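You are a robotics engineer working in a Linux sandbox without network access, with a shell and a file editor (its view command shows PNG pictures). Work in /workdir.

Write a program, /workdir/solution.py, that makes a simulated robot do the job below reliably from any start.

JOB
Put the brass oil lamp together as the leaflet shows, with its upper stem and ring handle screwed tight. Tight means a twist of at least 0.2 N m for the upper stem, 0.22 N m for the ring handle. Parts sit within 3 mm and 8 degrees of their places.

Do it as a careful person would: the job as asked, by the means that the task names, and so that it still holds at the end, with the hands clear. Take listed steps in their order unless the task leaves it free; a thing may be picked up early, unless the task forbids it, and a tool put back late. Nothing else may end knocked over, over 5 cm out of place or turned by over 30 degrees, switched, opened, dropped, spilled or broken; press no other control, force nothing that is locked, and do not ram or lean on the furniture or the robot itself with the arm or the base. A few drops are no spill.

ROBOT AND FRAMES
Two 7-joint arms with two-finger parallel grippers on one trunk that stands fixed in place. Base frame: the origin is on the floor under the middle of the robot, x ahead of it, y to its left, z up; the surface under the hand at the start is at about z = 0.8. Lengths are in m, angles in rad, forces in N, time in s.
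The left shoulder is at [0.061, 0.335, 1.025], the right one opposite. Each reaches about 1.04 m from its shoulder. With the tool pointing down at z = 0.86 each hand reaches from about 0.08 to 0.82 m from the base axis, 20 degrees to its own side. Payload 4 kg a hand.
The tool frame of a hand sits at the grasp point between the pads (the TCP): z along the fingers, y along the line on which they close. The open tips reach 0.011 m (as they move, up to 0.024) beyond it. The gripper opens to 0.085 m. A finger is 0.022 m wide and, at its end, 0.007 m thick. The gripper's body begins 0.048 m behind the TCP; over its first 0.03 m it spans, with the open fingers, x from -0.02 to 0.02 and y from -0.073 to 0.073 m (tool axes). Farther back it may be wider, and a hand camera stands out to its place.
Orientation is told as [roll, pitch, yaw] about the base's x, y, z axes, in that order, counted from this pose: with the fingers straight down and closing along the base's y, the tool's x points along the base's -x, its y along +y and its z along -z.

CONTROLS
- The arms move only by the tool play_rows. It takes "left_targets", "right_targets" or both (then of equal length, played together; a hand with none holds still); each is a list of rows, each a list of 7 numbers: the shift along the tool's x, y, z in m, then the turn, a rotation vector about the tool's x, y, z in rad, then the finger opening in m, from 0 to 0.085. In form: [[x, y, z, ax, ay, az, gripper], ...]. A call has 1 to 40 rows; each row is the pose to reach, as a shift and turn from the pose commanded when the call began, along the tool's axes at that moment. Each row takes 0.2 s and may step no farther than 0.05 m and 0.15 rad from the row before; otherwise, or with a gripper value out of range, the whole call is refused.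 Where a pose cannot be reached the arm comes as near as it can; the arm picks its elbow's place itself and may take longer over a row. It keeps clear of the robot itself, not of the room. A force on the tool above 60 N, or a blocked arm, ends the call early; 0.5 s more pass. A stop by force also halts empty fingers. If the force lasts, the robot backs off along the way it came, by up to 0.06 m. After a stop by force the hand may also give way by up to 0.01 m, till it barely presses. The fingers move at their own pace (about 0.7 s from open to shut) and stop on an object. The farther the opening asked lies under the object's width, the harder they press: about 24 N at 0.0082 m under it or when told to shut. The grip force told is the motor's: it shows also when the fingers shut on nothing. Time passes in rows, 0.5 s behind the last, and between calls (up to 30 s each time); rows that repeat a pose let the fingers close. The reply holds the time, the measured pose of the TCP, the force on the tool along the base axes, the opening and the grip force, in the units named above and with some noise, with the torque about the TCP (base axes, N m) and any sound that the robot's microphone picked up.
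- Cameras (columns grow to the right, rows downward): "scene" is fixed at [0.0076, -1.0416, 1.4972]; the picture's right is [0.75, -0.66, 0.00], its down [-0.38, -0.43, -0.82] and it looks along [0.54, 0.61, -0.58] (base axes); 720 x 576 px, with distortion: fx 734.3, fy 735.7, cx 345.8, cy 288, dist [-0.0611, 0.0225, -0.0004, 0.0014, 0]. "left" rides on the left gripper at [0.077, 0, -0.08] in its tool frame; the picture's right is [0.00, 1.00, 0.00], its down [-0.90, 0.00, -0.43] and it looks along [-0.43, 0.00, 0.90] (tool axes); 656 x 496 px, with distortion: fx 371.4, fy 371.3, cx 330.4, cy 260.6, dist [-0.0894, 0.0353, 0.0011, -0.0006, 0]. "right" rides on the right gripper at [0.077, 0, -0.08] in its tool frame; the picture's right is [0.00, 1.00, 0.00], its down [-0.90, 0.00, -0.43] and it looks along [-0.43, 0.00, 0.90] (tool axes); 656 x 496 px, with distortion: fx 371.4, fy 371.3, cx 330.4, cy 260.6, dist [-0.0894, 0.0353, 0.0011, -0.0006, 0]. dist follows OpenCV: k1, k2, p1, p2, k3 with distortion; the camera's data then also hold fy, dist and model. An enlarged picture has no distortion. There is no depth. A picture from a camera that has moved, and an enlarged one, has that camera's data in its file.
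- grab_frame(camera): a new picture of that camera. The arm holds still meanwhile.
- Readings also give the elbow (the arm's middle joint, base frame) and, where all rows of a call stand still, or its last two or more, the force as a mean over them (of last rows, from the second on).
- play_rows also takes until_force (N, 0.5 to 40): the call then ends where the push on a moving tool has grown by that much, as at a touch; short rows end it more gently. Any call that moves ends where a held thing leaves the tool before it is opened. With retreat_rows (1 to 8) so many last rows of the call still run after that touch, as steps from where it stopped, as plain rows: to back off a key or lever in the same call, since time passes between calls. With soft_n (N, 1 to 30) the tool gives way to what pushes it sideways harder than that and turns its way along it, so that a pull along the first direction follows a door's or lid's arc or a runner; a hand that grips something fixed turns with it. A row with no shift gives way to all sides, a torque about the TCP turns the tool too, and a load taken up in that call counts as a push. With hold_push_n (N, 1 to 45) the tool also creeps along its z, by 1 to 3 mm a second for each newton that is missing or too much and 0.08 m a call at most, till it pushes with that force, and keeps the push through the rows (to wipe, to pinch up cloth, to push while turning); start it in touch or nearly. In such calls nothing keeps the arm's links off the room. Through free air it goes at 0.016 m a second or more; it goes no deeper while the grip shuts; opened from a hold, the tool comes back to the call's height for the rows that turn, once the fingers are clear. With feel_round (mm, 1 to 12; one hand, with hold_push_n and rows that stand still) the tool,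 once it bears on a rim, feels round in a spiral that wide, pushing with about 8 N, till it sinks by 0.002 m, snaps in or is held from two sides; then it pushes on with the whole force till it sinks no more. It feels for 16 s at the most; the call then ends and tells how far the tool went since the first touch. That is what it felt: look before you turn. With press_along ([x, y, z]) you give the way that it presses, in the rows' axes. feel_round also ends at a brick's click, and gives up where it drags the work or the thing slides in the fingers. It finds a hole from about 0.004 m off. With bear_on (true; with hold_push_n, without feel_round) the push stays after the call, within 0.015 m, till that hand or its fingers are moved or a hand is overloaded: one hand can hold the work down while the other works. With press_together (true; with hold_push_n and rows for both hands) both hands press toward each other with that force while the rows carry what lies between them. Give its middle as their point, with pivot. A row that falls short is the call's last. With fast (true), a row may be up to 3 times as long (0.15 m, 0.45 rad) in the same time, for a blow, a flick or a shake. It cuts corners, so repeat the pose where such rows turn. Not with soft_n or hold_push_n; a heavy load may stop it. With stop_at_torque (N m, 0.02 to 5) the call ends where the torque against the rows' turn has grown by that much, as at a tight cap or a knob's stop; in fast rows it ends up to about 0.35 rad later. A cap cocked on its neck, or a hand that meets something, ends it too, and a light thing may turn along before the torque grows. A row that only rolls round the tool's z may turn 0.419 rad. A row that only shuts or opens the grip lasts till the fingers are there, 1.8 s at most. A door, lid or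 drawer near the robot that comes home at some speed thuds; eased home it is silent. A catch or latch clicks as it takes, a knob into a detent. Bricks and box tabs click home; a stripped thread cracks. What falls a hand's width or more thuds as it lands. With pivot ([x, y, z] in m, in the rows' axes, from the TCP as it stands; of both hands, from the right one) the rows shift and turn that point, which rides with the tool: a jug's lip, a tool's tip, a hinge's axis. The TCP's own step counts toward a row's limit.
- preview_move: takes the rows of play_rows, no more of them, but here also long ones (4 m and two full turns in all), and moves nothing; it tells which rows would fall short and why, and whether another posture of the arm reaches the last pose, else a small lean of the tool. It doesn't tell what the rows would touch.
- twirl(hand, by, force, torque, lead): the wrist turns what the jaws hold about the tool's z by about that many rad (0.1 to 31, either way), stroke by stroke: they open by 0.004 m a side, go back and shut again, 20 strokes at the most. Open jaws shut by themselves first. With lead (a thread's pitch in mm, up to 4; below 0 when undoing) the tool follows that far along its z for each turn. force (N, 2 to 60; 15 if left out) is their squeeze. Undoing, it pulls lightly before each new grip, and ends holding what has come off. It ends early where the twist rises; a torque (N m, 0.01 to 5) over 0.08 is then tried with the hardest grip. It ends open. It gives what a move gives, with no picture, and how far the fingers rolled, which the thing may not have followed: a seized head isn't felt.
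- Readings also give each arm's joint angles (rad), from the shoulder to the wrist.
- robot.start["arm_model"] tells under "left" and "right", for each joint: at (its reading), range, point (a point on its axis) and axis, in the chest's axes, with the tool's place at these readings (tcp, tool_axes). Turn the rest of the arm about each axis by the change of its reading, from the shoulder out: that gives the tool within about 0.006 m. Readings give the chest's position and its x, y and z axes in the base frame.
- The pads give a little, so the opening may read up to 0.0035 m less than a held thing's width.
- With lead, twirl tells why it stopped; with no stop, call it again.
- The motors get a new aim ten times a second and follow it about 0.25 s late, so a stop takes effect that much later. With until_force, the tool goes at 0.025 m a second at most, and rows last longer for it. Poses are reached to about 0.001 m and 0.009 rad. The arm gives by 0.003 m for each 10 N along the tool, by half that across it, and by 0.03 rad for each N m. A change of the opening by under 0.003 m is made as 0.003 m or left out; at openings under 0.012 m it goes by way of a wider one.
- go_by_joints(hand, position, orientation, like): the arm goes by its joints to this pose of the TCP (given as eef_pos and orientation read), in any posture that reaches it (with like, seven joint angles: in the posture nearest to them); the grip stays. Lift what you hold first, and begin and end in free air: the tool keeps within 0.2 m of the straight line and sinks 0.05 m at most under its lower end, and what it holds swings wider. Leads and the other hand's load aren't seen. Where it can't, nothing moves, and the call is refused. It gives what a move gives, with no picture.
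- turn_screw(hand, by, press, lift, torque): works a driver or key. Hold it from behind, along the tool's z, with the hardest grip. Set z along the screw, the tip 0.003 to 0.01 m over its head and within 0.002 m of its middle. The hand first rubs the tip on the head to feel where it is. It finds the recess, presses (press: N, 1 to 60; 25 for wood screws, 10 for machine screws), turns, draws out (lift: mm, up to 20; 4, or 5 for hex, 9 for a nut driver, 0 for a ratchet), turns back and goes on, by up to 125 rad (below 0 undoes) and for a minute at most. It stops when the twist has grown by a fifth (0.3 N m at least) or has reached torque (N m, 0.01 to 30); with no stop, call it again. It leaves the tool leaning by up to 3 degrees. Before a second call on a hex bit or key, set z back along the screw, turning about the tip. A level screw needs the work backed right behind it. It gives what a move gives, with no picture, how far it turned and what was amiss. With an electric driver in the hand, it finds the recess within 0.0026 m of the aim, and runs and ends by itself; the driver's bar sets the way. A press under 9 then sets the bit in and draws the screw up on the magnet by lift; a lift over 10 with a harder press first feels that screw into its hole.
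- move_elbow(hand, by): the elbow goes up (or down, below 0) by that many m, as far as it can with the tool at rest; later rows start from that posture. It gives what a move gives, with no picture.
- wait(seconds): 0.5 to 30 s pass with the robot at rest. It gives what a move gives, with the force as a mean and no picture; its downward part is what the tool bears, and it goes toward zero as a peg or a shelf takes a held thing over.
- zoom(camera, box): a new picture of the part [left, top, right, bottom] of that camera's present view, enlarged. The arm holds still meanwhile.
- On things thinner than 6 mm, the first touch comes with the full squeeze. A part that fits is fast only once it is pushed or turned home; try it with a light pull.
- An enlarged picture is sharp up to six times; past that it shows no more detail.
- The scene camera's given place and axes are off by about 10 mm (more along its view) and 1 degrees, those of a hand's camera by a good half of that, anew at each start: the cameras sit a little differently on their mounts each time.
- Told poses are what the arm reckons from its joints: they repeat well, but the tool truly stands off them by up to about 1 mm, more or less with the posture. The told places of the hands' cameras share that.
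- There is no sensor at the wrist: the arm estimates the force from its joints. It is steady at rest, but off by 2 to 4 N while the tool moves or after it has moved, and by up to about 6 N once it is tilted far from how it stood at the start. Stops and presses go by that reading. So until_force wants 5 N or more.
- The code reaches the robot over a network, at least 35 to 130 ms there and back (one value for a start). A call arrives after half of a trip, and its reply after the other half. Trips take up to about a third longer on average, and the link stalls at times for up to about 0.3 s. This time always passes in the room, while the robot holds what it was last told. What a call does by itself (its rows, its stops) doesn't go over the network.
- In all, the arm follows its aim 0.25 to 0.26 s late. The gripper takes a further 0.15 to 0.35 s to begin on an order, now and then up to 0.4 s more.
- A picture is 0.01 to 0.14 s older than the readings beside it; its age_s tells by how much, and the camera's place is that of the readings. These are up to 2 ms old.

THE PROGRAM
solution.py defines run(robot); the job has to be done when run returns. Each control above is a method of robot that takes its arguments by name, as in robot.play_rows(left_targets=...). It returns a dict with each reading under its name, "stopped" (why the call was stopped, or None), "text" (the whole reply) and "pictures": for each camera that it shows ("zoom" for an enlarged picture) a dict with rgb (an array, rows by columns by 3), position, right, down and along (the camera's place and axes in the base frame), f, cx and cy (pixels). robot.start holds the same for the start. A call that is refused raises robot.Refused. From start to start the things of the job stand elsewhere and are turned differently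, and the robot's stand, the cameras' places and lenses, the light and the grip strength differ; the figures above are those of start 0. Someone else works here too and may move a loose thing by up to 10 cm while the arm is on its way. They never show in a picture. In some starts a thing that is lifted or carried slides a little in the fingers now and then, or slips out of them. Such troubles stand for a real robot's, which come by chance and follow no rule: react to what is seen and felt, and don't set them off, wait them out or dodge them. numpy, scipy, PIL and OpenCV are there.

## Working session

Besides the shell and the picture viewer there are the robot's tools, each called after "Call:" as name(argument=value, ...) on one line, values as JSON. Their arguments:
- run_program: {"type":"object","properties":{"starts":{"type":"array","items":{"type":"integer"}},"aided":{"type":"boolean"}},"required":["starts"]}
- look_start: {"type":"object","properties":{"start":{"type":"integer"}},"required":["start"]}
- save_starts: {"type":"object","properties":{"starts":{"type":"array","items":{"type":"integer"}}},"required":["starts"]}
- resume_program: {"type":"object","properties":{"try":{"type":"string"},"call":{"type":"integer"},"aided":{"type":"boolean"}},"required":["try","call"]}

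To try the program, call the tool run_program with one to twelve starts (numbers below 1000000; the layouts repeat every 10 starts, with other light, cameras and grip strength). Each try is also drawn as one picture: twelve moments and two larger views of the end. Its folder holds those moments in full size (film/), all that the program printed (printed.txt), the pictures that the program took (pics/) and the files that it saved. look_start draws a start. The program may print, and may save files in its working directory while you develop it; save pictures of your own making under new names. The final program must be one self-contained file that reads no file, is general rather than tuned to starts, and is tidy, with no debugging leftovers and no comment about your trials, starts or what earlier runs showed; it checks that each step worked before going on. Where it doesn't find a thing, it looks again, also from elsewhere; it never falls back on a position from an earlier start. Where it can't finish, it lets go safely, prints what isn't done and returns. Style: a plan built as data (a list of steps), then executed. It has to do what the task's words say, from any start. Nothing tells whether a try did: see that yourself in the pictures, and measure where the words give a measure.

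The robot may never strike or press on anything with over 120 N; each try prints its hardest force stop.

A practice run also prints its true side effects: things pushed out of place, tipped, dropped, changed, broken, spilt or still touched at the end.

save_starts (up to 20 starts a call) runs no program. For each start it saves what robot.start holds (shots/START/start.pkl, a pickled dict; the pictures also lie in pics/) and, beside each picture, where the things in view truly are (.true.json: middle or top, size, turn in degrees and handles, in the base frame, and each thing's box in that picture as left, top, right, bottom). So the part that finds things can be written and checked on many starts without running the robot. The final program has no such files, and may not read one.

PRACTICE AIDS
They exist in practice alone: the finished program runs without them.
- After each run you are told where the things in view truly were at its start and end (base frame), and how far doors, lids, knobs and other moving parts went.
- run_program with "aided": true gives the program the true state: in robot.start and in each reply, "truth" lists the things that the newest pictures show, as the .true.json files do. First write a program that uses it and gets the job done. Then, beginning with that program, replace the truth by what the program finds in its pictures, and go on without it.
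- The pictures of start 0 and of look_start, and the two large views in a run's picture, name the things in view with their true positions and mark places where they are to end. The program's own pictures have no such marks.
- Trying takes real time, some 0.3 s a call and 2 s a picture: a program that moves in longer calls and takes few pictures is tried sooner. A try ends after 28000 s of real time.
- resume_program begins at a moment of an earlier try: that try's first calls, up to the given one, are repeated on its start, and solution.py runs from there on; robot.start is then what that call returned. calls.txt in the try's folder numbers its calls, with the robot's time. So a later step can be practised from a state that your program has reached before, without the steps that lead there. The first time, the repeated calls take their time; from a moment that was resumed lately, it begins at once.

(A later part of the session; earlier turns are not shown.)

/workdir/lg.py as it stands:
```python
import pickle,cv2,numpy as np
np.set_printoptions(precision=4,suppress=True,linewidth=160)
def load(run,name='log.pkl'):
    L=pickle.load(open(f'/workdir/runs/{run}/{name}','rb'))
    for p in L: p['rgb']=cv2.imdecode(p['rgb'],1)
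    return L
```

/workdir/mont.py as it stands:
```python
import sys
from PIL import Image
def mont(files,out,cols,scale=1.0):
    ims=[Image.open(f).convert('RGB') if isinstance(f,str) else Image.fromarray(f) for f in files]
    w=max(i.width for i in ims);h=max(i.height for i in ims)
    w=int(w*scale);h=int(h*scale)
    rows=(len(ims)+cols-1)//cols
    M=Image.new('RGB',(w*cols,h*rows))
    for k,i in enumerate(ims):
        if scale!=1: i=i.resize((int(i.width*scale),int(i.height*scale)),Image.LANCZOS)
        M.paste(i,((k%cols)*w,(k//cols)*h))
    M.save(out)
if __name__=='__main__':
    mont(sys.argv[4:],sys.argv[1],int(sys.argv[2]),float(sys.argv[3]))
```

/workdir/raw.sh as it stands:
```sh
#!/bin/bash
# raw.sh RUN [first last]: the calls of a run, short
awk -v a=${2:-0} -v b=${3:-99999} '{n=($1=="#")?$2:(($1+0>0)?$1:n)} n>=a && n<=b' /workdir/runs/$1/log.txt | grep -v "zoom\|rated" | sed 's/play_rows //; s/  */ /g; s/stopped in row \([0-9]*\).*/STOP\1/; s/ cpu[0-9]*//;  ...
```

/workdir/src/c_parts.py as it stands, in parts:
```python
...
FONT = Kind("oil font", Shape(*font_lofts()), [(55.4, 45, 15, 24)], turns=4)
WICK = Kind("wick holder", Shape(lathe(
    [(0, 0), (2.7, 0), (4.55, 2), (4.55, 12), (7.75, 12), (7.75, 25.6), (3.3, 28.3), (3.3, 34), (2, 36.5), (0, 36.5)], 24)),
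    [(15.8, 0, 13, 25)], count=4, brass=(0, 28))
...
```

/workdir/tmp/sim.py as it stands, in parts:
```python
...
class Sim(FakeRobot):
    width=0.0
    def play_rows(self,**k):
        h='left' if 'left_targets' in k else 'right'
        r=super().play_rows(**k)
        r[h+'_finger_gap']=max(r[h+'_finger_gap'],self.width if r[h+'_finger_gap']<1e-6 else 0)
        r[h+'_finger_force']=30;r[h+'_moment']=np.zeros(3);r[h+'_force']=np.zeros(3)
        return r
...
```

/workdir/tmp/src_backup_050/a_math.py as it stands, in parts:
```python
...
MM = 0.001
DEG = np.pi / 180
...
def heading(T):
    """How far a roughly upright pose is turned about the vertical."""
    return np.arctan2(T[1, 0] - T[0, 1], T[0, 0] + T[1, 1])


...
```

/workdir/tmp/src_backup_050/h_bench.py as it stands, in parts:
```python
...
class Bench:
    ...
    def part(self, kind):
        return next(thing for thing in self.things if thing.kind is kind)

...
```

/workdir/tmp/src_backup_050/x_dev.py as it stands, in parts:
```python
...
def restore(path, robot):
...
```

```bash
cd /workdir && for r in 031_start41 036_start51 036_start53 048_start67 048_start68 049_start73 050_start87 050_start82; do echo "== $r"; grep -B2 "thud" runs/$r/log.txt | grep -v "^--" | sed 's/play_rows //; s/  */ /g' | cut -c1-150; done; cat > tmp/t70.py <<'E'
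from dev import *
for run in sys.argv[1:]:
    fs=sorted(glob.glob(f'runs/{run}/state_*'))
    print(run)
    for f in fs:
        if 's10' in f or 'trouble' in f:
            try: b,arms=restore(f,None)
            except Exception as e: print(e); continue
            if not any(t.kind is FONT and t.host for t in b.things): continue
            F=b.part(FONT).T
            print('  ',os.path.basename(f),'font %.0f'%(heading(F)/DEG),(F[:2,3]/MM).round(),'edge %.0f'%(b.edge[1]*1000),[(((t.middle-F[:3,3])/MM).round().astype(int).tolist(),'L' if t.lost else 'h' if t.host else '') for t in b.things if t.kind is WICK])
E
python3 -m tmp.t70 050_start87 048_start68 048_start67 036_start51 036_start53 2>&1 | cut -c1-220 | head -50
```

```text
== 031_start41
437 t711 r n1 [0. 0. 0. 0. 0. 0. 0.] -> [598.6 -29.6 998.8] F [3. 0.9 1.2] M [-0.1 0.12 0.04] gap 26.8/41 
438 t714 r n16 [ 0. 0. 0.79 0. 0. 177.31 0. ] {'stop_at_torque': 0.23} -> [598.2 -30.1 998.2] F [1.4 0.5 0.8] M [-0.23 0.2 0.02] gap 26.8/41 
 TEXT heard: thud, thud, thud
== 036_start51
506 t859 r n1 [ 0. 0. 0. 0. 0. 0. 23.] -> [583.6 -35.5 999.3] F [-0.6 -1. 3.2] M [-0.65 -0.13 -0.11] gap 25.5/19 
507 t871 r n38 [ 0. 0. 0.76 0. 0. 169.91 23. ] {'stop_at_torque': 0.23} -> [583.5 -35.2 998.6] F [-1.1 -1.8 1.9] M [ 0.25 -0.43 0.01] gap 25.5/18 
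 TEXT heard: thud
== 036_start53
534 t983 r n1 [ 0. 0. 0. 0. 0. 0. 23.] -> [ 525.5 -39.1 1000. ] F [0.4 1.3 0. ] M [-0.03 0.04 0.16] gap 23.6/0 
535 t991 r n40 [ 0. 0. 0.8 0. 0. 180.01 23. ] {'stop_at_torque': 0.23} -> [526.2 -39.2 999.5] F [ 0.8 0.4 -1.2] M [-0.04 0.14 0.05] gap 23.6/0 
 TEXT heard: thud, thud, thud
== 048_start67
# 731 cpu149 sites 1 (upper stem)
732 t1342 go_by_joints r {'position': [0.587, -0.124, 0.989]} -> [ 587.2 -124. 989.4] F [-1. -0.6 0.5] M [-0.05 -0.24 -0.09] gap 85.3/0 
 TEXT heard: thud, thud, thud, thud
== 048_start68
430 t662 l n1 [ 0. 0. 0. 0. 0. 0. 23.] -> [ 606.9 119.3 1000.5] F [-0.6 -1.6 0.9] M [0.02 0.13 0.23] gap 26.8/21 
431 t665 l n8 [ 0. 0. 0. 0. 0. 169.17 23. ] {'stop_at_torque': 0.25} -> [606.5 119.3 999.8] F [-1. -3.1 0.9] M [ 0.02 -0.08 0.11] gap 26.8/21 
 TEXT heard: thud, thud, thud, thud
== 049_start73
# 929 cpu153 over [ 1.01 -0.2 0.17]
930 t1712 r n12 [-9.9 -0.97 -5.19 0.06 0.19 0.27 0. ] {'until_force': 6} -> [ 509.1 -4. 1036. ] F [-4.2 -5.8 -3.9] M [ 0.3 -0.22 -0.1 ] gap 0.0/15 sto
 TEXT heard: thud
== 050_start87
476 t872 r n1 [ 0. 0. 0. 0. 0. 0. 23.] -> [594.5 -38. 997.6] F [-1. 0.7 3.7] M [-0.02 -0.19 0.01] gap 25.6/16 
477 t878 r n8 [ 0. 0. 0. 0. 0. 179.31 23. ] {'stop_at_torque': 0.25} -> [594.3 -39. 997.3] F [-0.4 -1.5 1.9] M [-0.32 0.02 0.18] gap 25.6/16 
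 TEXT heard: thud, thud, thud
== 050_start82
854 zoom r {'box': [241, 105, 434, 250]}
855 t1621 r n11 [ 32. 163.03 247.33 -0.15 -20.01 -0.24 85. ] -> [ 693.3 -243.2 988.4] F [-0.8 -0.2 0.9] M [ 0.09 0.05 -0.04] gap 85.2/0 
 TEXT heard: thud, thud, thud
050_start87
   state_0447_s10.pkl font 134 [594. -39.] edge 498 [([42, 40, 46], 'h'), ([-42, -40, 46], 'h'), ([40, -42, 46], 'h'), ([-40, 42, 46], 'h')]
   state_0549_trouble.pkl font 134 [593. -38.] edge 498 [([41, 41, 46], 'L'), ([-41, -41, 46], 'L'), ([41, -41, 46], 'L'), ([-41, 41, 46], 'h')]
   state_0931_trouble.pkl font 135 [594. -38.] edge 498 [([-41, 41, 46], 'h'), ([41, -41, 46], 'h'), ([-41, -41, 46], 'h')]
   state_1011_trouble.pkl font 135 [594. -38.] edge 498 [([-41, 41, 46], 'h'), ([41, -41, 46], 'h'), ([-41, -41, 46], 'h')]
   state_1091_trouble.pkl font 135 [594. -38.] edge 498 [([-41, 41, 46], 'h'), ([41, -41, 46], 'h'), ([-41, -41, 46], 'h')]
   state_1168_trouble.pkl font 135 [594. -38.] edge 498 [([-41, 41, 46], 'h'), ([41, -41, 46], 'h'), ([-41, -41, 46], 'h')]
   state_1247_trouble.pkl font 135 [594. -38.] edge 498 [([-41, 41, 46], 'h'), ([41, -41, 46], 'h'), ([-41, -41, 46], 'h')]
   state_1325_trouble.pkl font 135 [594. -38.] edge 498 [([-41, 41, 46], 'h'), ([41, -41, 46], 'h'), ([-41, -41, 46], 'h')]
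   state_1405_trouble.pkl font 135 [594. -38.] edge 498 [([-41, 41, 46], 'h'), ([41, -41, 46], 'h'), ([-41, -41, 46], 'h')]
048_start68
   state_0409_s10.pkl font 163 [606. 120.] edge 496 [([-55, 17, 46], 'h'), ([55, -17, 46], 'h'), ([-17, -55, 46], 'h'), ([17, 55, 46], 'h')]
   state_0513_trouble.pkl font 161 [606. 119.] edge 496 [([-55, 19, 46], 'L'), ([55, -19, 46], 'L'), ([-19, -55, 46], 'h'), ([19, 55, 46], 'h')]
   state_0655_trouble.pkl font 160 [606. 120.] edge 496 [([-20, -55, 46], 'h'), ([20, 55, 46], 'L'), ([84, 17, -92], ''), ([-55, 20, 46], 'h')]
   state_0759_trouble.pkl font 160 [606. 120.] edge 496 [([-20, -55, 46], 'h'), ([84, 17, -92], 'L'), ([-55, 20, 46], 'h')]
   state_0886_trouble.pkl font 160 [606. 120.] edge 496 [([-20, -55, 46], 'h'), ([-55, 20, 46], 'h'), ([83, 13, -93], 'L')]
   state_1158_trouble.pkl font 160 [606. 120.] edge 496 [([-19, -55, 46], 'h'), ([-55, 19, 46], 'h'), ([55, -19, 46], 'h')]
   state_1259_trouble.pkl font 160 [606. 120.] edge 496 [([-19, -55, 46], 'h'), ([-55, 19, 46], 'h'), ([55, -19, 46], 'h')]
   state_1365_trouble.pkl font 160 [606. 120.] edge 496 [([-19, -55, 46], 'h'), ([-55, 19, 46], 'h'), ([55, -19, 46], 'h')]
   state_1456_trouble.pkl font 160 [606. 120.] edge 496 [([-19, -55, 46], 'h'), ([-55, 19, 46], 'h'), ([55, -19, 46], 'h')]
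   state_1553_trouble.pkl font 160 [606. 120.] edge 496 [([-19, -55, 46], 'h'), ([-55, 19, 46], 'h'), ([55, -19, 46], 'h')]
   state_1662_trouble.pkl font 160 [606. 120.] edge 496 [([-19, -55, 46], 'h'), ([-55, 19, 46], 'h'), ([55, -19, 46], 'h')]
   state_1766_trouble.pkl font 160 [606. 120.] edge 496 [([-19, -55, 46], 'h'), ([-55, 19, 46], 'h'), ([55, -19, 46], 'h')]
048_start67
   state_0399_trouble.pkl font 134 [591. -44.] edge 497 [([-41, -41, 46], 'h'), ([41, 41, 46], 'h'), ([41, -41, 46], 'h'), ([-41, 41, 46], 'h')]
   state_0467_trouble.pkl font 134 [591. -44.] edge 497 [([-41, -41, 46], 'h'), ([41, 41, 46], 'h'), ([41, -41, 46], 'h'), ([-41, 41, 46], 'h')]
   state_0530_trouble.pkl font 134 [591. -44.] edge 497 [([-41, -41, 46], 'h'), ([41, 41, 46], 'h'), ([41, -41, 46], 'h'), ([-41, 41, 46], 'h')]
   state_0594_trouble.pkl font 134 [591. -44.] edge 497 [([-41, -41, 46], 'h'), ([41, 41, 46], 'h'), ([41, -41, 46], 'h'), ([-41, 41, 46], 'h')]
   state_0657_trouble.pkl font 134 [591. -44.] edge 497 [([-41, -41, 46], 'h'), ([41, 41, 46], 'h'), ([41, -41, 46], 'h'), ([-41, 41, 46], 'h')]
   state_0813_trouble.pkl font 130 [591. -41.] edge 497 [([-44, -37, 46], 'h'), ([44, 37, 46], 'L'), ([37, -44, 46], 'L'), ([-37, 44, 46], 'L')]
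   state_1095_trouble.pkl font 130 [591. -42.] edge 497 [([-44, -38, 46], 'h'), ([-38, 44, 46], 'h')]
   state_1208_trouble.pkl font 130 [591. -42.] edge 497 [([-44, -38, 46], 'h'), ([-38, 44, 46], 'h')]
   state_1319_trouble.pkl font 130 [591. -42.] edge 497 [([-44, -38, 46], 'h'), ([-38, 44, 46], 'h')]
   state_1432_trouble.pkl font 130 [591. -42.] edge 497 [([-44, -38, 46], 'h'), ([-38, 44, 46], 'h')]
   state_1540_trouble.pkl font 130 [591. -42.] edge 497 [([-44, -38, 46], 'h'), ([-38, 44, 46], 'h')]
   state_1643_trouble.pkl font 130 [591. -42.] edge 497 [([-44, -38, 46], 'h'), ([-38, 44, 46], 'h')]
   state_1749_trouble.pkl font 130 [591. -42.] edge 497 [([-44, -38, 46], 'h'), ([-38, 44, 46], 'h')]
036_start51
   state_0384_trouble.pkl font 149 [583. -34.] edge 498 [([29, 50, 46], 'h'), ([50, -29, 46], 'h'), ([-50, 29, 46], 'h'), ([-29, -50, 46], 'h')]
   state_0489_s10.pkl font 150 [582. -34.] edge 498 [([29, 50, 46], 'h'), ([50, -29, 46], 'h'), ([-50, 29, 46], 'h'), ([-29, -50, 46], 'h')]
   state_0581_trouble.pkl font 113 [583. -35.] edge 498 [([53, 23, 46], 'h'), ([23, -53, 46], 'h'), ([-23, 53, 46], 'h'), ([-53, -23, 46], 'L')]
   state_0679_trouble.pkl font 113 [583. -35.] edge 498 [([53, 23, 46], 'h'), ([23, -53, 46], 'h'), ([-23, 53, 46], 'h')]
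   state_0782_trouble.pkl font 113 [583. -35.] edge 498 [([53, 23, 46], 'h'), ([23, -53, 46], 'h'), ([-23, 53, 46], 'h')]
   state_0883_trouble.pkl font 113 [583. -35.] edge 498 [([53, 23, 46], 'h'), ([23, -53, 46], 'h'), ([-23, 53, 46], 'h')]
   state_0992_trouble.pkl font 113 [583. -35.] edge 498 [([53, 23, 46], 'h'), ([23, -53, 46], 'h'), ([-23, 53, 46], 'h')]
   state_1086_trouble.pkl font 113 [583. -35.] edge 498 [([53, 23, 46], 'h'), ([23, -53, 46], 'h'), ([-23, 53, 46], 'h')]
   state_1180_trouble.pkl font 113 [583. -35.] edge 498 [([53, 23, 46], 'h'), ([23, -53, 46], 'h'), ([-23, 53, 46], 'h')]
   state_1279_trouble.pkl font 113 [583. -35.] edge 498 [([53, 23, 46], 'h'), ([23, -53, 46], 'h'), ([-23, 53, 46], 'h')]
036_start53
   state_0424_s10.pkl font 149 [524. -38.] edge 450 [([50, -30, 46], 'h'), ([-30, -50, 46], 'h'), ([30, 50, 46], 'h'), ([-50, 30, 46], 'h')]
```

```bash
cd /workdir && export W=175; ./raw.sh 050_start82 812 870 | grep -v "check wick"
```

```text
812 grab_frame r 
813 t1529 r n7 [ 39.36 26.9 -17.11 23.48 19.9 -25.72 85. ] -> [ 528.9 -237.9 1157.1] F [-1.8 -1. 0.3] M [ 0. -0.08 0.12] gap 85.2/0 
814 t1531 r n8 [-77.69 35.32 -33.81 27.41 11.92 -38.47 85. ] -> [ 449.9 -199.6 1129.3] F [1.2 0. 2.4] M [-0.08 0.52 0.2 ] gap 85.2/0 
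815 grab_frame r 
816 t1534 go_by_joints r {'position': [0.501, -0.259, 1.121]} -> [ 500.4 -259.2 1121.1] F [-0.9 -0.2 0.9] M [-0.05 0.07 0.08] gap 85.2/0 
817 t1538 go_by_joints r {'position': [0.527, -0.282, 1.099]} -> [ 527.2 -282. 1098.6] F [-1.5 -0.5 1.5] M [-0.04 0.02 0.08] gap 85.2/0 
818 t1540 r n7 [ 18.06 41.13 -18.01 22.95 15.06 -27.85 85. ] -> [ 559.1 -300.5 1130.1] F [-0.6 2.5 0.2] M [-0.33 0.06 -0.07] gap 85.2/0 
819 grab_frame r 
820 t1548 go_by_joints r {'position': [0.505, -0.253, 1.153]} -> [ 504.8 -253.4 1152.5] F [1. 3. 1.8] M [-0.3 0.34 0.01] gap 85.2/0 
821 t1549 l n1 [g85.] -> [ 504.7 173.2 1152.6] F [-2.2 -0.2 -2.1] M [-0.4 -0.22 0.1 ] gap 85.2/0 
822 t1556 go_by_joints l {'position': [0.52, 0.42, 1.13]} -> [ 520. 420. 1130.4] F [-0.2 -0.6 -2.5] M [ 0.01 -0.14 -0.01] gap 85.2/0 
823 grab_frame l 
824 t1558 go_by_joints l {'position': [0.69, 0.4, 1.13]} -> [ 689.8 399.7 1130.3] F [-2.3 -0.5 -1.4] M [-0.08 -0.2 0.06] gap 85.2/0 
825 grab_frame l 
826 t1562 go_by_joints l {'position': [0.7, 0.22, 1.13]} -> [ 700.2 219.9 1130.3] F [-1.6 0.3 -2. ] M [ 0.08 -0.18 -0.15] gap 85.2/0 
827 grab_frame l 
828 t1564 l n8 [-77.29 190.47 -44.9 -11.89 -2.95 21.69 85. ] -> [ 610.7 29.8 1130.4] F [-1.3 0.5 -2.5] M [-0.15 -0.07 0.01] gap 85.2/0 
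829 grab_frame l 
830 t1569 go_by_joints l {'position': [0.5, 0.02, 1.13]} -> [ 500.7 19.8 1130.2] F [ 0.4 1.6 -1.4] M [ 0.03 -0.02 -0.19] gap 85.2/0 
831 grab_frame l 
832 t1572 go_by_joints l {'position': [0.55, 0.2, 1.13]} -> [ 549.9 199.9 1130.6] F [-2. -0.2 0.5] M [-0.03 -0.33 -0.13] gap 85.2/0 
833 grab_frame l 
834 t1574 l n7 [ 39.35 -27.1 -17.11 -23.32 19.8 25.91 85. ] -> [ 528.5 237.2 1157.3] F [-1.3 0.2 -2.5] M [ 0.17 -0.32 -0.28] gap 85.2/0 
835 t1576 l n8 [-76.14 -36.26 -33.3 -27.82 11.68 38.38 85. ] -> [ 449.4 201.8 1130.6] F [-2.3 -0.4 -4.3] M [ 0.04 -0.53 -0.05] gap 85.2/0 
836 grab_frame l 
837 t1580 go_by_joints l {'position': [0.501, 0.259, 1.123]} -> [ 501.2 259.2 1122.8] F [-3.6 -0.8 -3. ] M [ 0.21 -0.4 -0.16] gap 85.2/0 
838 t1583 go_by_joints l {'position': [0.527, 0.282, 1.101]} -> [ 527.3 282.1 1100.7] F [-1.5 1.4 -0.1] M [-0.23 -0.12 -0.17] gap 85.2/0 
839 t1586 l n7 [ 17.59 -40.74 -16.27 -22.91 14.62 27.72 85. ] -> [ 560. 300.2 1129.1] F [-1. -1.3 -0.1] M [ 0.08 -0.18 -0.03] gap 85.2/0 
840 grab_frame l 
# 840 sites 2 (lamp shade)
841 t1592 go_by_joints l {'position': [0.517, 0.214, 1.124]} -> [ 517.3 214.9 1124. ] F [-0.6 -0.5 -1.4] M [-0.21 -0.14 -0.06] gap 85.2/0 
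842 t1597 go_by_joints l {'position': [0.505, 0.173, 1.153]} -> [ 505. 173.1 1153.1] F [ 0.1 -1.6 -4.7] M [-0.57 -0.02 -0.11] gap 85.2/0 
843 t1599 r n6 [-119.19 -52.96 75.78 -0.04 20.31 -0.16 85. ] -> [ 605.7 -149. 1194.9] F [-1.1 1. 1.2] M [-0.2 0.03 -0.12] gap 85.2/0 
845 t1602 r n10 [ 191.98 -140.66 136.97 11.09 -0.6 19.44 85. ] -> [ 697.9 -294.8 981.9] F [1.4 1.5 1.9] M [-0.19 0.51 0.06] gap 85.2/0 
847 t1605 go_by_joints r {'position': [0.741, -0.07, 1.217]} -> [ 740.8 -69.9 1216.6] F [1.3 2.3 2.4] M [-0.37 0.51 -0.11] gap 85.2/0 
848 t1608 r n9 [ 114.63 89.12 -186.84 18.01 21.46 17.1 85. ] -> [ 510.2 -80.4 1161.6] F [0.9 0.4 2. ] M [0.04 0.34 0.02] gap 85.2/0 
851 t1609 r n2 [-30.66 0.13 -25.71 -0.04 0.02 0. 85. ] -> [ 510.9 -80.6 1202.1] F [ 0.4 0.1 -0.2] M [-0.11 0.21 -0.01] gap 85.2/0 
852 t1614 go_by_joints r {'position': [0.515, 0.15, 1.375]} -> [ 515.3 149.4 1375.2] F [0.7 1.4 2. ] M [-0.14 0.28 -0.11] gap 85.2/0 
853 t1618 go_by_joints r {'position': [0.525, -0.081, 1.173]} -> [ 524.8 -80.9 1173.1] F [-0.3 0.4 2. ] M [-0.15 0.22 -0.05] gap 85.2/0 
855 t1621 r n11 [ 32. 163.03 247.33 -0.15 -20.01 -0.24 85. ] -> [ 693.3 -243.2 988.4] F [-0.8 -0.2 0.9] M [ 0.09 0.05 -0.04] gap 85.2/0 
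 TEXT heard: thud, thud, thud
# 856 plan lamp shade 2 1 right 0.77 w2 | tilt 65 az 46 camz 0.91 open 20 c 0.37 | tilt 65 az 46 camz 0.91 open 20 c 0.30
857 t1623 r n1 [g20.] -> [ 693.1 -244.1 989.2] F [-0.8 0.6 1. ] M [ 0.01 0.13 -0.1 ] gap 20.1/0 
858 t1627 go_by_joints r {'position': [0.78, -0.303, 1.122]} -> [ 779.9 -303.2 1122.3] F [-0.7 0. 1. ] M [-0.13 0.07 -0.1 ] gap 20.1/0 
859 t1630 go_by_joints r {'position': [0.594, -0.113, 1.131]} -> [ 593.7 -113.1 1130.8] F [2.4 1.9 2.1] M [-0.29 0.53 0.13] gap 20.1/0 
860 t1631 r n2 [-36.02 -1.64 17.03 0.28 -0.25 -0.07 20. ] -> [ 592.9 -112.2 1091.3] F [0.7 1.7 2.2] M [-0.25 0.33 0.11] gap 20.1/0 
861 t1632 r n1 [ 0.26 1.23 0.44 -0.26 0.27 0.08 20. ] -> [ 594.1 -112.2 1090.8] F [0.7 2.6 2.9] M [-0.38 0.43 0.03] gap 20.1/0 
# 862 pick lamp shade right [0.27] [183.] [ 1.75 -1.22 0. ] -2.46
# 862 SETBACK mount the lamp shade the lamp shade is not where it was
# 862 CHECKPOINT trouble
863 t1634 r n1 [g85.] -> [ 594.4 -112.6 1090.6] F [1.2 2. 2.6] M [-0.22 0.58 0.08] gap 85.2/0 
864 t1637 go_by_joints r {'position': [0.651, -0.418, 1.149]} -> [ 651.8 -418.7 1149.5] F [0.9 1.1 2.1] M [-0.13 0.44 -0.15] gap 85.2/0 
865 t1640 go_by_joints r {'position': [0.52, -0.42, 1.13]} -> [ 520.5 -419.9 1130.1] F [ 0.2 -0.4 2.5] M [-0.05 0.41 0.02] gap 85.2/0 
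866 grab_frame r 
867 t1642 go_by_joints r {'position': [0.69, -0.4, 1.13]} -> [ 690. -400.3 1129.8] F [ 0.4 -0.2 1.1] M [0.03 0.34 0.04] gap 85.2/0 
868 grab_frame r 
869 t1646 go_by_joints r {'position': [0.7, -0.22, 1.13]} -> [ 700.1 -219.6 1130.2] F [-0.1 -0.8 1.6] M [-0.03 0.24 0.12] gap 85.2/0 
870 grab_frame r 
```

```bash
cd /workdir && export W=175; ./raw.sh 048_start67 716 733 | grep -v "check wick"; cat tmp/v.py | head -40
```

```text
716 t1305 go_by_joints r {'position': [0.659, -0.186, 0.972]} -> [ 658.4 -186. 972.1] F [-2.7 -1.3 -0.3] M [ 0.09 -0.82 0.07] gap 85.3/0 
717 t1309 go_by_joints r {'position': [0.788, -0.297, 0.961]} -> [ 787.7 -296.9 960.4] F [-3.6 -0.1 0.6] M [-0.06 -0.87 0.25] gap 85.3/0 
718 t1313 go_by_joints r {'position': [0.781, -0.354, 0.861]} -> [ 781.1 -354.2 861.3] F [-1.7 -0.9 1.1] M [ 0.01 -0.53 0.28] gap 85.3/0 
719 t1314 r n1 [-0.27 -0.25 0.43 0.23 -0.13 -0.21 85. ] -> [ 780.9 -354.2 860. ] F [-2.1 -0.4 0.6] M [ 0.01 -0.51 0.23] gap 85.3/0 
# 720 pick upper stem right [0.79] [276.] [-0.89 -0.75 -0.04] 0.29
721 t1315 r n1 [ 0.87 0.68 -0.4 -0.22 0.16 -0.12 85. ] -> [ 780.7 -354.5 861.3] F [-1.7 -0.4 0.9] M [ 0.03 -0.51 0.15] gap 85.3/0 
722 t1318 r n10 [-0.08 0.38 45.62 0.09 -0.13 0.04 85. ] {'until_force': 12} -> [ 785.9 -376.5 820.6] F [-1.2 -0.7 1.3] M [ 0.1 -0.49 0.21] gap 85.3/0 
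723 t1319 r n1 [g0.] -> [ 786.1 -376.2 821. ] F [-0.5 -0.7 1.2] M [ 0.08 -0.42 0.12] gap 77.1/39 
# 723 gripped 77.10 77.29 39.3
724 t1321 r n5 [ 17.16 -0.65 -30.95 0. 0. 0. 0. ] -> [ 785.6 -376.4 856.8] F [-1.9 -0.6 0.9] M [ 0.11 -0.73 0.06] gap 77.1/39 
725 t1326 go_by_joints r {'position': [0.6, -0.15, 1.2]} -> [ 600. -149.4 1200.3] F [-2.5 0. 0.4] M [-0.22 -0.59 -0.07] gap 77.1/39 
726 t1330 go_by_joints r {'position': [0.613, 0.152, 0.92]} -> [612.8 152.4 919.7] F [-2.2 -0.5 -0.1] M [-0.11 -0.41 0.03] gap 77.1/40 
727 t1331 r n2 [-26.83 1.59 47.57 -0.08 0.09 -0.32 0. ] -> [612.8 151.2 864.6] F [-1.6 -0.8 -1.6] M [ 0.07 -0.37 0.08] gap 77.1/40 
728 t1332 r n1 [ 1.04 -0.21 0.1 0.11 -0.13 0.29 0. ] -> [613.4 152.1 865.7] F [-0.7 0.1 -2. ] M [-0.04 -0.26 0.11] gap 77.1/40 
729 t1335 r n16 [-15.46 0.12 27.66 0.08 -0.01 0.23 0. ] {'until_force': 7} -> [613. 152.1 835.2] F [-3.5 0.6 0.9] M [-0.29 -0.58 -0.07] gap 77.1/40 
730 t1336 r n1 [g85.] -> [613. 152.2 834.2] F [-2.9 0.7 0.5] M [-0.25 -0.62 0.04] gap 85.3/0 
731 t1338 r n4 [ 0.11 -0.03 -45. 0. 0. 0. 85. ] -> [604.6 132.1 873.6] F [-2.2 0.3 1.2] M [-0.34 -0.42 -0.12] gap 85.3/0 
# 731 sites 1 (upper stem)
732 t1342 go_by_joints r {'position': [0.587, -0.124, 0.989]} -> [ 587.2 -124. 989.4] F [-1. -0.6 0.5] M [-0.05 -0.24 -0.09] gap 85.3/0 
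 TEXT heard: thud, thud, thud, thud
733 t1345 go_by_joints r {'position': [0.504, -0.253, 1.153]} -> [ 502.9 -253.4 1153. ] F [-1.4 0.1 -1.4] M [ 0.1 -0.4 -0.21] gap 85.3/0 
"""montage of kept views: run tag(s) first_call last_call [cols] [scale]; O=1 overlays expected, O=2 fitted"""
from dev import *
run,tags,a,b=sys.argv[1:5];cols=int(sys.argv[5]) if sys.argv[5:] else 4;sc=float(sys.argv[6]) if sys.argv[6:] else .55
ims=[];O=os.environ.get('O')
for v in views(run):
    if v.tag in tags.split(',') and int(a)<=v.more['call']<=int(b):
        m=v.more;bodies=[(KIND[m['kind']].shape,m['T'])] if 'kind' in m and O else []
        if 'host' in m and bodies: bodies.append((KIND[m['host']].shape,m['H']))
        others=[(KIND[n].shape,T) for n,T in m.get('others',[])]
        if 'fitted' in m and O: bodies,others=[(KIND[n].shape,T) for n,T in m['fitted']],[]
        im=overlay(v,bodies,others,flip=v.T[2,1]>0)
        cv2.putText(im,'%d %s %s'%(m['call'],v.tag,v.hand[0]),(5,30),0,1,(255,0,0),2);ims.append(im)
mont(ims,'tmp/o.png',cols,sc)
```

```bash
cd /workdir && export W=175; n=$(grep -n "SETBACK mount the lamp shade" runs/050_start82/log.txt | head -1 | awk '{print $2}'); echo $n; ./raw.sh 050_start82 $((n-45)) $n | grep -v "check wick"; O=1 python3 -m tmp.v 050_start82 watch,check,site $((n-22)) $n 4 0.55
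```

```text
799
# 755 sight lamp shade [0.71 0.75] [-0.99 -0.62 0.27] [ 0.03 -0.22 -0.33] lamp [0.44 0.68] [254. 346.] [-1.07 0.03 0.16] -1.24
756 t1430 r n3 [ 6.86 27.12 6.61 -0.08 0.29 1.29 0. ] -> [ 548.8 1.3 1095.5] F [-1. 1.5 0.3] M [-0.17 0.09 -0.15] gap 2.0/16 
757 t1432 r n3 [-3.44 0.13 4.82 -0.34 0.01 -0.11 0. ] -> [ 547.7 0.3 1090.1] F [1.4 0.6 1.2] M [-0.08 0.36 0.07] gap 2.0/16 
# 757 over [-0.41 -0.19 0.43]
758 t1434 r n13 [-4.99 0.11 11.39 0.26 -0.39 0.2 0. ] {'until_force': 6} -> [ 547.7 0.5 1084.3] F [1. 1.3 2.6] M [-0.17 0.32 0.08] gap 2.0/16 STOP10
# 758 entry True [-0.41 0.01 -1.37]
760 t1440 r n2 [g0.] {'hold_push_n': 5, 'feel_round': 3, 'press_along': [-0.424, -0.002, 0.906]} -> [ 548.8 -2.8 1071.2] F [0.7 0.8 1.9] M [-0.15 0.16 0.18] gap 2.0/16 STOP2
 TEXT the right tool went since the first touch: [0.0011, -0.0031, -0.0131]
# 760 felt -13.10
762 t1441 r n1 [g20.] -> [ 548.8 -2.8 1071.1] F [0.5 0.8 1.6] M [-0.16 0.17 0.19] gap 20.1/0 
763 t1442 r n4 [ 0.26 0.54 -45. 0. 0. 0. 20. ] -> [ 535.8 -16.2 1111.9] F [0.8 0.4 0.4] M [0.02 0.23 0.04] gap 20.1/0 
# 765 slid [ 0.85 -0.56 0. ]
# 765 check oil font [0.6 0.58] [406. 206.] [ 0.1 0.27 -0.24] [0. 0. -0.4]
# 765 check upper stem [0.61 0.61] [163. 70.] [0.09 0.1 0.2 ] [ 0. 0. 0.]
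# 765 check shade bar [0.56 0.52] [277. 380.] [-0.3 -0.39 0.17] [0. 0. 0.06]
# 765 check lamp shade [0.69 0.51] [196. 106.] [ 1.28 -1.58 -0.65] [-1.1 -0.58 0.06]
# 765 CHECKPOINT s16
# 765 plan lamp shade 2 1 right 0.41 w2 | tilt 35 az 90 camz 0.57 open 20 c 0.25 | tilt 35 az 45 camz 0.57 open 20 c 0.12
766 t1446 go_by_joints r {'position': [0.582, -0.123, 1.144]} -> [ 581.6 -123.6 1143.7] F [ 0.7 3. -0.3] M [-0.26 0.3 0.16] gap 20.1/0 
767 t1448 go_by_joints r {'position': [0.592, -0.232, 1.2]} -> [ 592.9 -232.1 1199.5] F [0. 3. 1.3] M [-0.36 0.12 -0.02] gap 20.1/0 
768 t1451 r n11 [-137.1 155.92 247.8 -0.01 -0.02 0.08 20. ] -> [ 749.5 -202.2 919.1] F [-0.7 1.9 0.6] M [-0.12 -0.03 -0.02] gap 20.1/0 
769 t1452 r n1 [-0.6 0.77 0.39 -0.09 -0.08 -0.06 20. ] -> [ 750.7 -203.1 919.3] F [-0.1 1.4 0.8] M [-0.19 -0.02 0.01] gap 20.1/0 
# 770 pick lamp shade right [0.52] [146.] [-0.02 -0.94 0. ] -0.05
771 t1453 r n1 [-0.75 -0.48 0.53 0.19 0.21 0.12 20. ] -> [ 750. -203.2 917.3] F [0.2 1.9 1.4] M [-0.26 0.09 0.09] gap 20.1/0 
772 t1455 r n9 [ 0.33 0.29 43.95 -0.08 -0.19 -0.07 20. ] {'until_force': 12} -> [ 750.3 -177.1 881.4] F [2.1 2.1 1.6] M [-0.35 0.28 0.31] gap 20.1/0 
773 t1457 r n1 [g0.] -> [ 750.1 -177.8 882.2] F [0.8 1.1 2.3] M [-0.25 0.11 0.04] gap 2.0/15 
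# 773 gripped 2.00 2.00 15.2
774 t1458 r n5 [ 19.66 0.14 -28.19 0. 0. 0. 0. ] -> [ 749.8 -177.3 916.3] F [ 1.3 3.3 -2. ] M [-0.2 0.17 -0.07] gap 2.0/16 
775 t1462 go_by_joints r {'position': [0.628, -0.084, 1.138]} -> [ 628.4 -83.7 1138.1] F [ 1.2 0.8 -1. ] M [0.14 0.07 0.01] gap 2.0/16 
776 t1464 r n2 [-23.5 0.17 33.47 -0.26 -0.12 0.2 0. ] -> [ 628.3 -84.3 1096.6] F [0.9 2.6 2.4] M [-0.46 0.34 0.04] gap 2.0/16 
777 t1464 r n1 [ 2. -0.21 -0.77 0.03 -0.12 -0.22 0. ] -> [ 629.4 -83.3 1098.6] F [1.4 1.4 0.3] M [-0.19 0.3 0.15] gap 2.0/16 
778 t1465 r n2 [-19.93 23.99 -13.54 0. 0. 0. 0. ] -> [ 629.3 -116.3 1099.3] F [ 1. 1.8 -0.6] M [-0.16 0.21 -0.02] gap 2.0/16 
# 780 poor sight [0.85 0.76] [0.45 0.52]
# 780 sight lamp shade [0.79 0.76] [ 1.02 -0.33 0.1 ] [-0.4 0.05 -0.21] lamp [0.45 0.51] [258. 118.] [-1.08 -0.01 -0.34] 0.69
781 t1468 r n4 [ 15.03 -23.82 17.37 1.03 0.12 -0.29 0. ] -> [ 628.9 -84.4 1091.9] F [0. 1.8 1.1] M [-0.17 -0.01 -0.17] gap 2.0/16 
782 t1469 r n3 [-2.57 -1.03 3.54 0.04 0.23 0.23 0. ] -> [ 627.3 -83.3 1088.7] F [1. 0.8 1.8] M [-0.09 0.31 -0.04] gap 2.0/16 
# 782 over [-0.77 0.44 1.17]
783 t1472 r n14 [-7.43 1.03 10.86 -0.34 -0.34 -0.05 0. ] {'until_force': 6} -> [ 627.7 -83.6 1084. ] F [0.2 0.5 2.1] M [ 0. 0.22 -0.01] gap 2.0/16 STOP12
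# 783 entry True [-0.37 0.14 0.47]
785 t1477 r n2 [g0.] {'hold_push_n': 5, 'feel_round': 3, 'press_along': [-0.574, 0.011, 0.819]} -> [ 625.2 -81.2 1077.8] F [0.6 2.4 3. ] M [-0.23 0.37 0.03] gap 2.0/16 STOP2
 TEXT the right tool went since the first touch: [-0.0025, 0.0024, -0.006]
# 785 felt -6.20
786 t1479 r n6 [-2.92 0.04 4.15 0.29 -0.17 -0.38 0. ] {'until_force': 10} -> [ 625.3 -80.9 1077.8] F [0.1 2.1 7.4] M [-0.18 0.33 0.03] gap 2.0/16 
# 786 slide False [0.1 0.3 7.07]
788 t1481 r n1 [g20.] -> [ 625.2 -81. 1077.8] F [1.2 2.7 1. ] M [-0.22 0.37 0.04] gap 20.1/0 
789 t1482 r n4 [ 0.05 -0.41 -45. 0. 0. 0. 20. ] -> [ 607.2 -99. 1109.8] F [0.6 1.9 0.8] M [-0.22 0.24 -0.08] gap 20.1/0 
# 791 slid [ 1.28 -0.52 0. ]
# 791 check oil font [0.6 0.61] [422. 232.] [-0.07 0.23 -0.22] [0. 0. 0.48]
# 791 check upper stem [0.53 0.62] [171. 77.] [-0.03 0.12 0. ] [ 0. 0. -0.]
# 791 check shade bar [0.62 0.52] [251. 295.] [ 0.38 -0.35 0.34] [ 0. 0. -0.39]
# 791 check lamp shade [0.67 0.86] [197. 161.] [ 0.72 -1.16 -0.77] [ 0.28 0.15 -0.06]
# 791 check lamp shade [0.3 0.28] [158. 147.] [-2.45 -0.69 0.13] [-0.17 -1.07 1.46]
792 t1484 r n1 [g85.] -> [ 606.9 -99.1 1109.7] F [0.7 2.1 1.2] M [-0.27 0.28 -0.1 ] gap 85.2/0 
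793 t1489 go_by_joints r {'position': [0.577, -0.216, 1.129]} -> [ 577.7 -216.1 1129.4] F [0.9 2.6 0.8] M [-0.12 0.34 -0.05] gap 85.2/0 
795 t1492 go_by_joints r {'position': [0.467, -0.172, 1.038]} -> [ 467.8 -172.5 1037.7] F [-0.9 1.4 0.5] M [-0.14 -0.01 0.01] gap 85.2/0 
796 t1496 go_by_joints r {'position': [0.511, -0.079, 1.162]} -> [ 511.4 -79.4 1162.4] F [ 1. -0.6 1.9] M [-0.1 0.41 0.17] gap 85.2/0 
798 t1504 go_by_joints r {'position': [0.525, -0.08, 1.175]} -> [ 525.4 -79.3 1174.5] F [-0.4 -0.2 1.2] M [0.11 0.15 0.1 ] gap 85.2/0 
# 799 slid [-0.28 -0.87 0. ]
# 799 check shade bar [0.75 0.76 0.62] [320. 192. 164.] [ 0.08 -0.29 -1.25] [ 0. 0. -0.01]
# 799 check lamp shade [0.19 0.31 0.56] [166. 231. 181.] [-1.35 4.12 2.64] [-0.07 0.84 0.95]
# 799 SETBACK mount the lamp shade not in its seat: lamp shade
# 799 CHECKPOINT trouble
```

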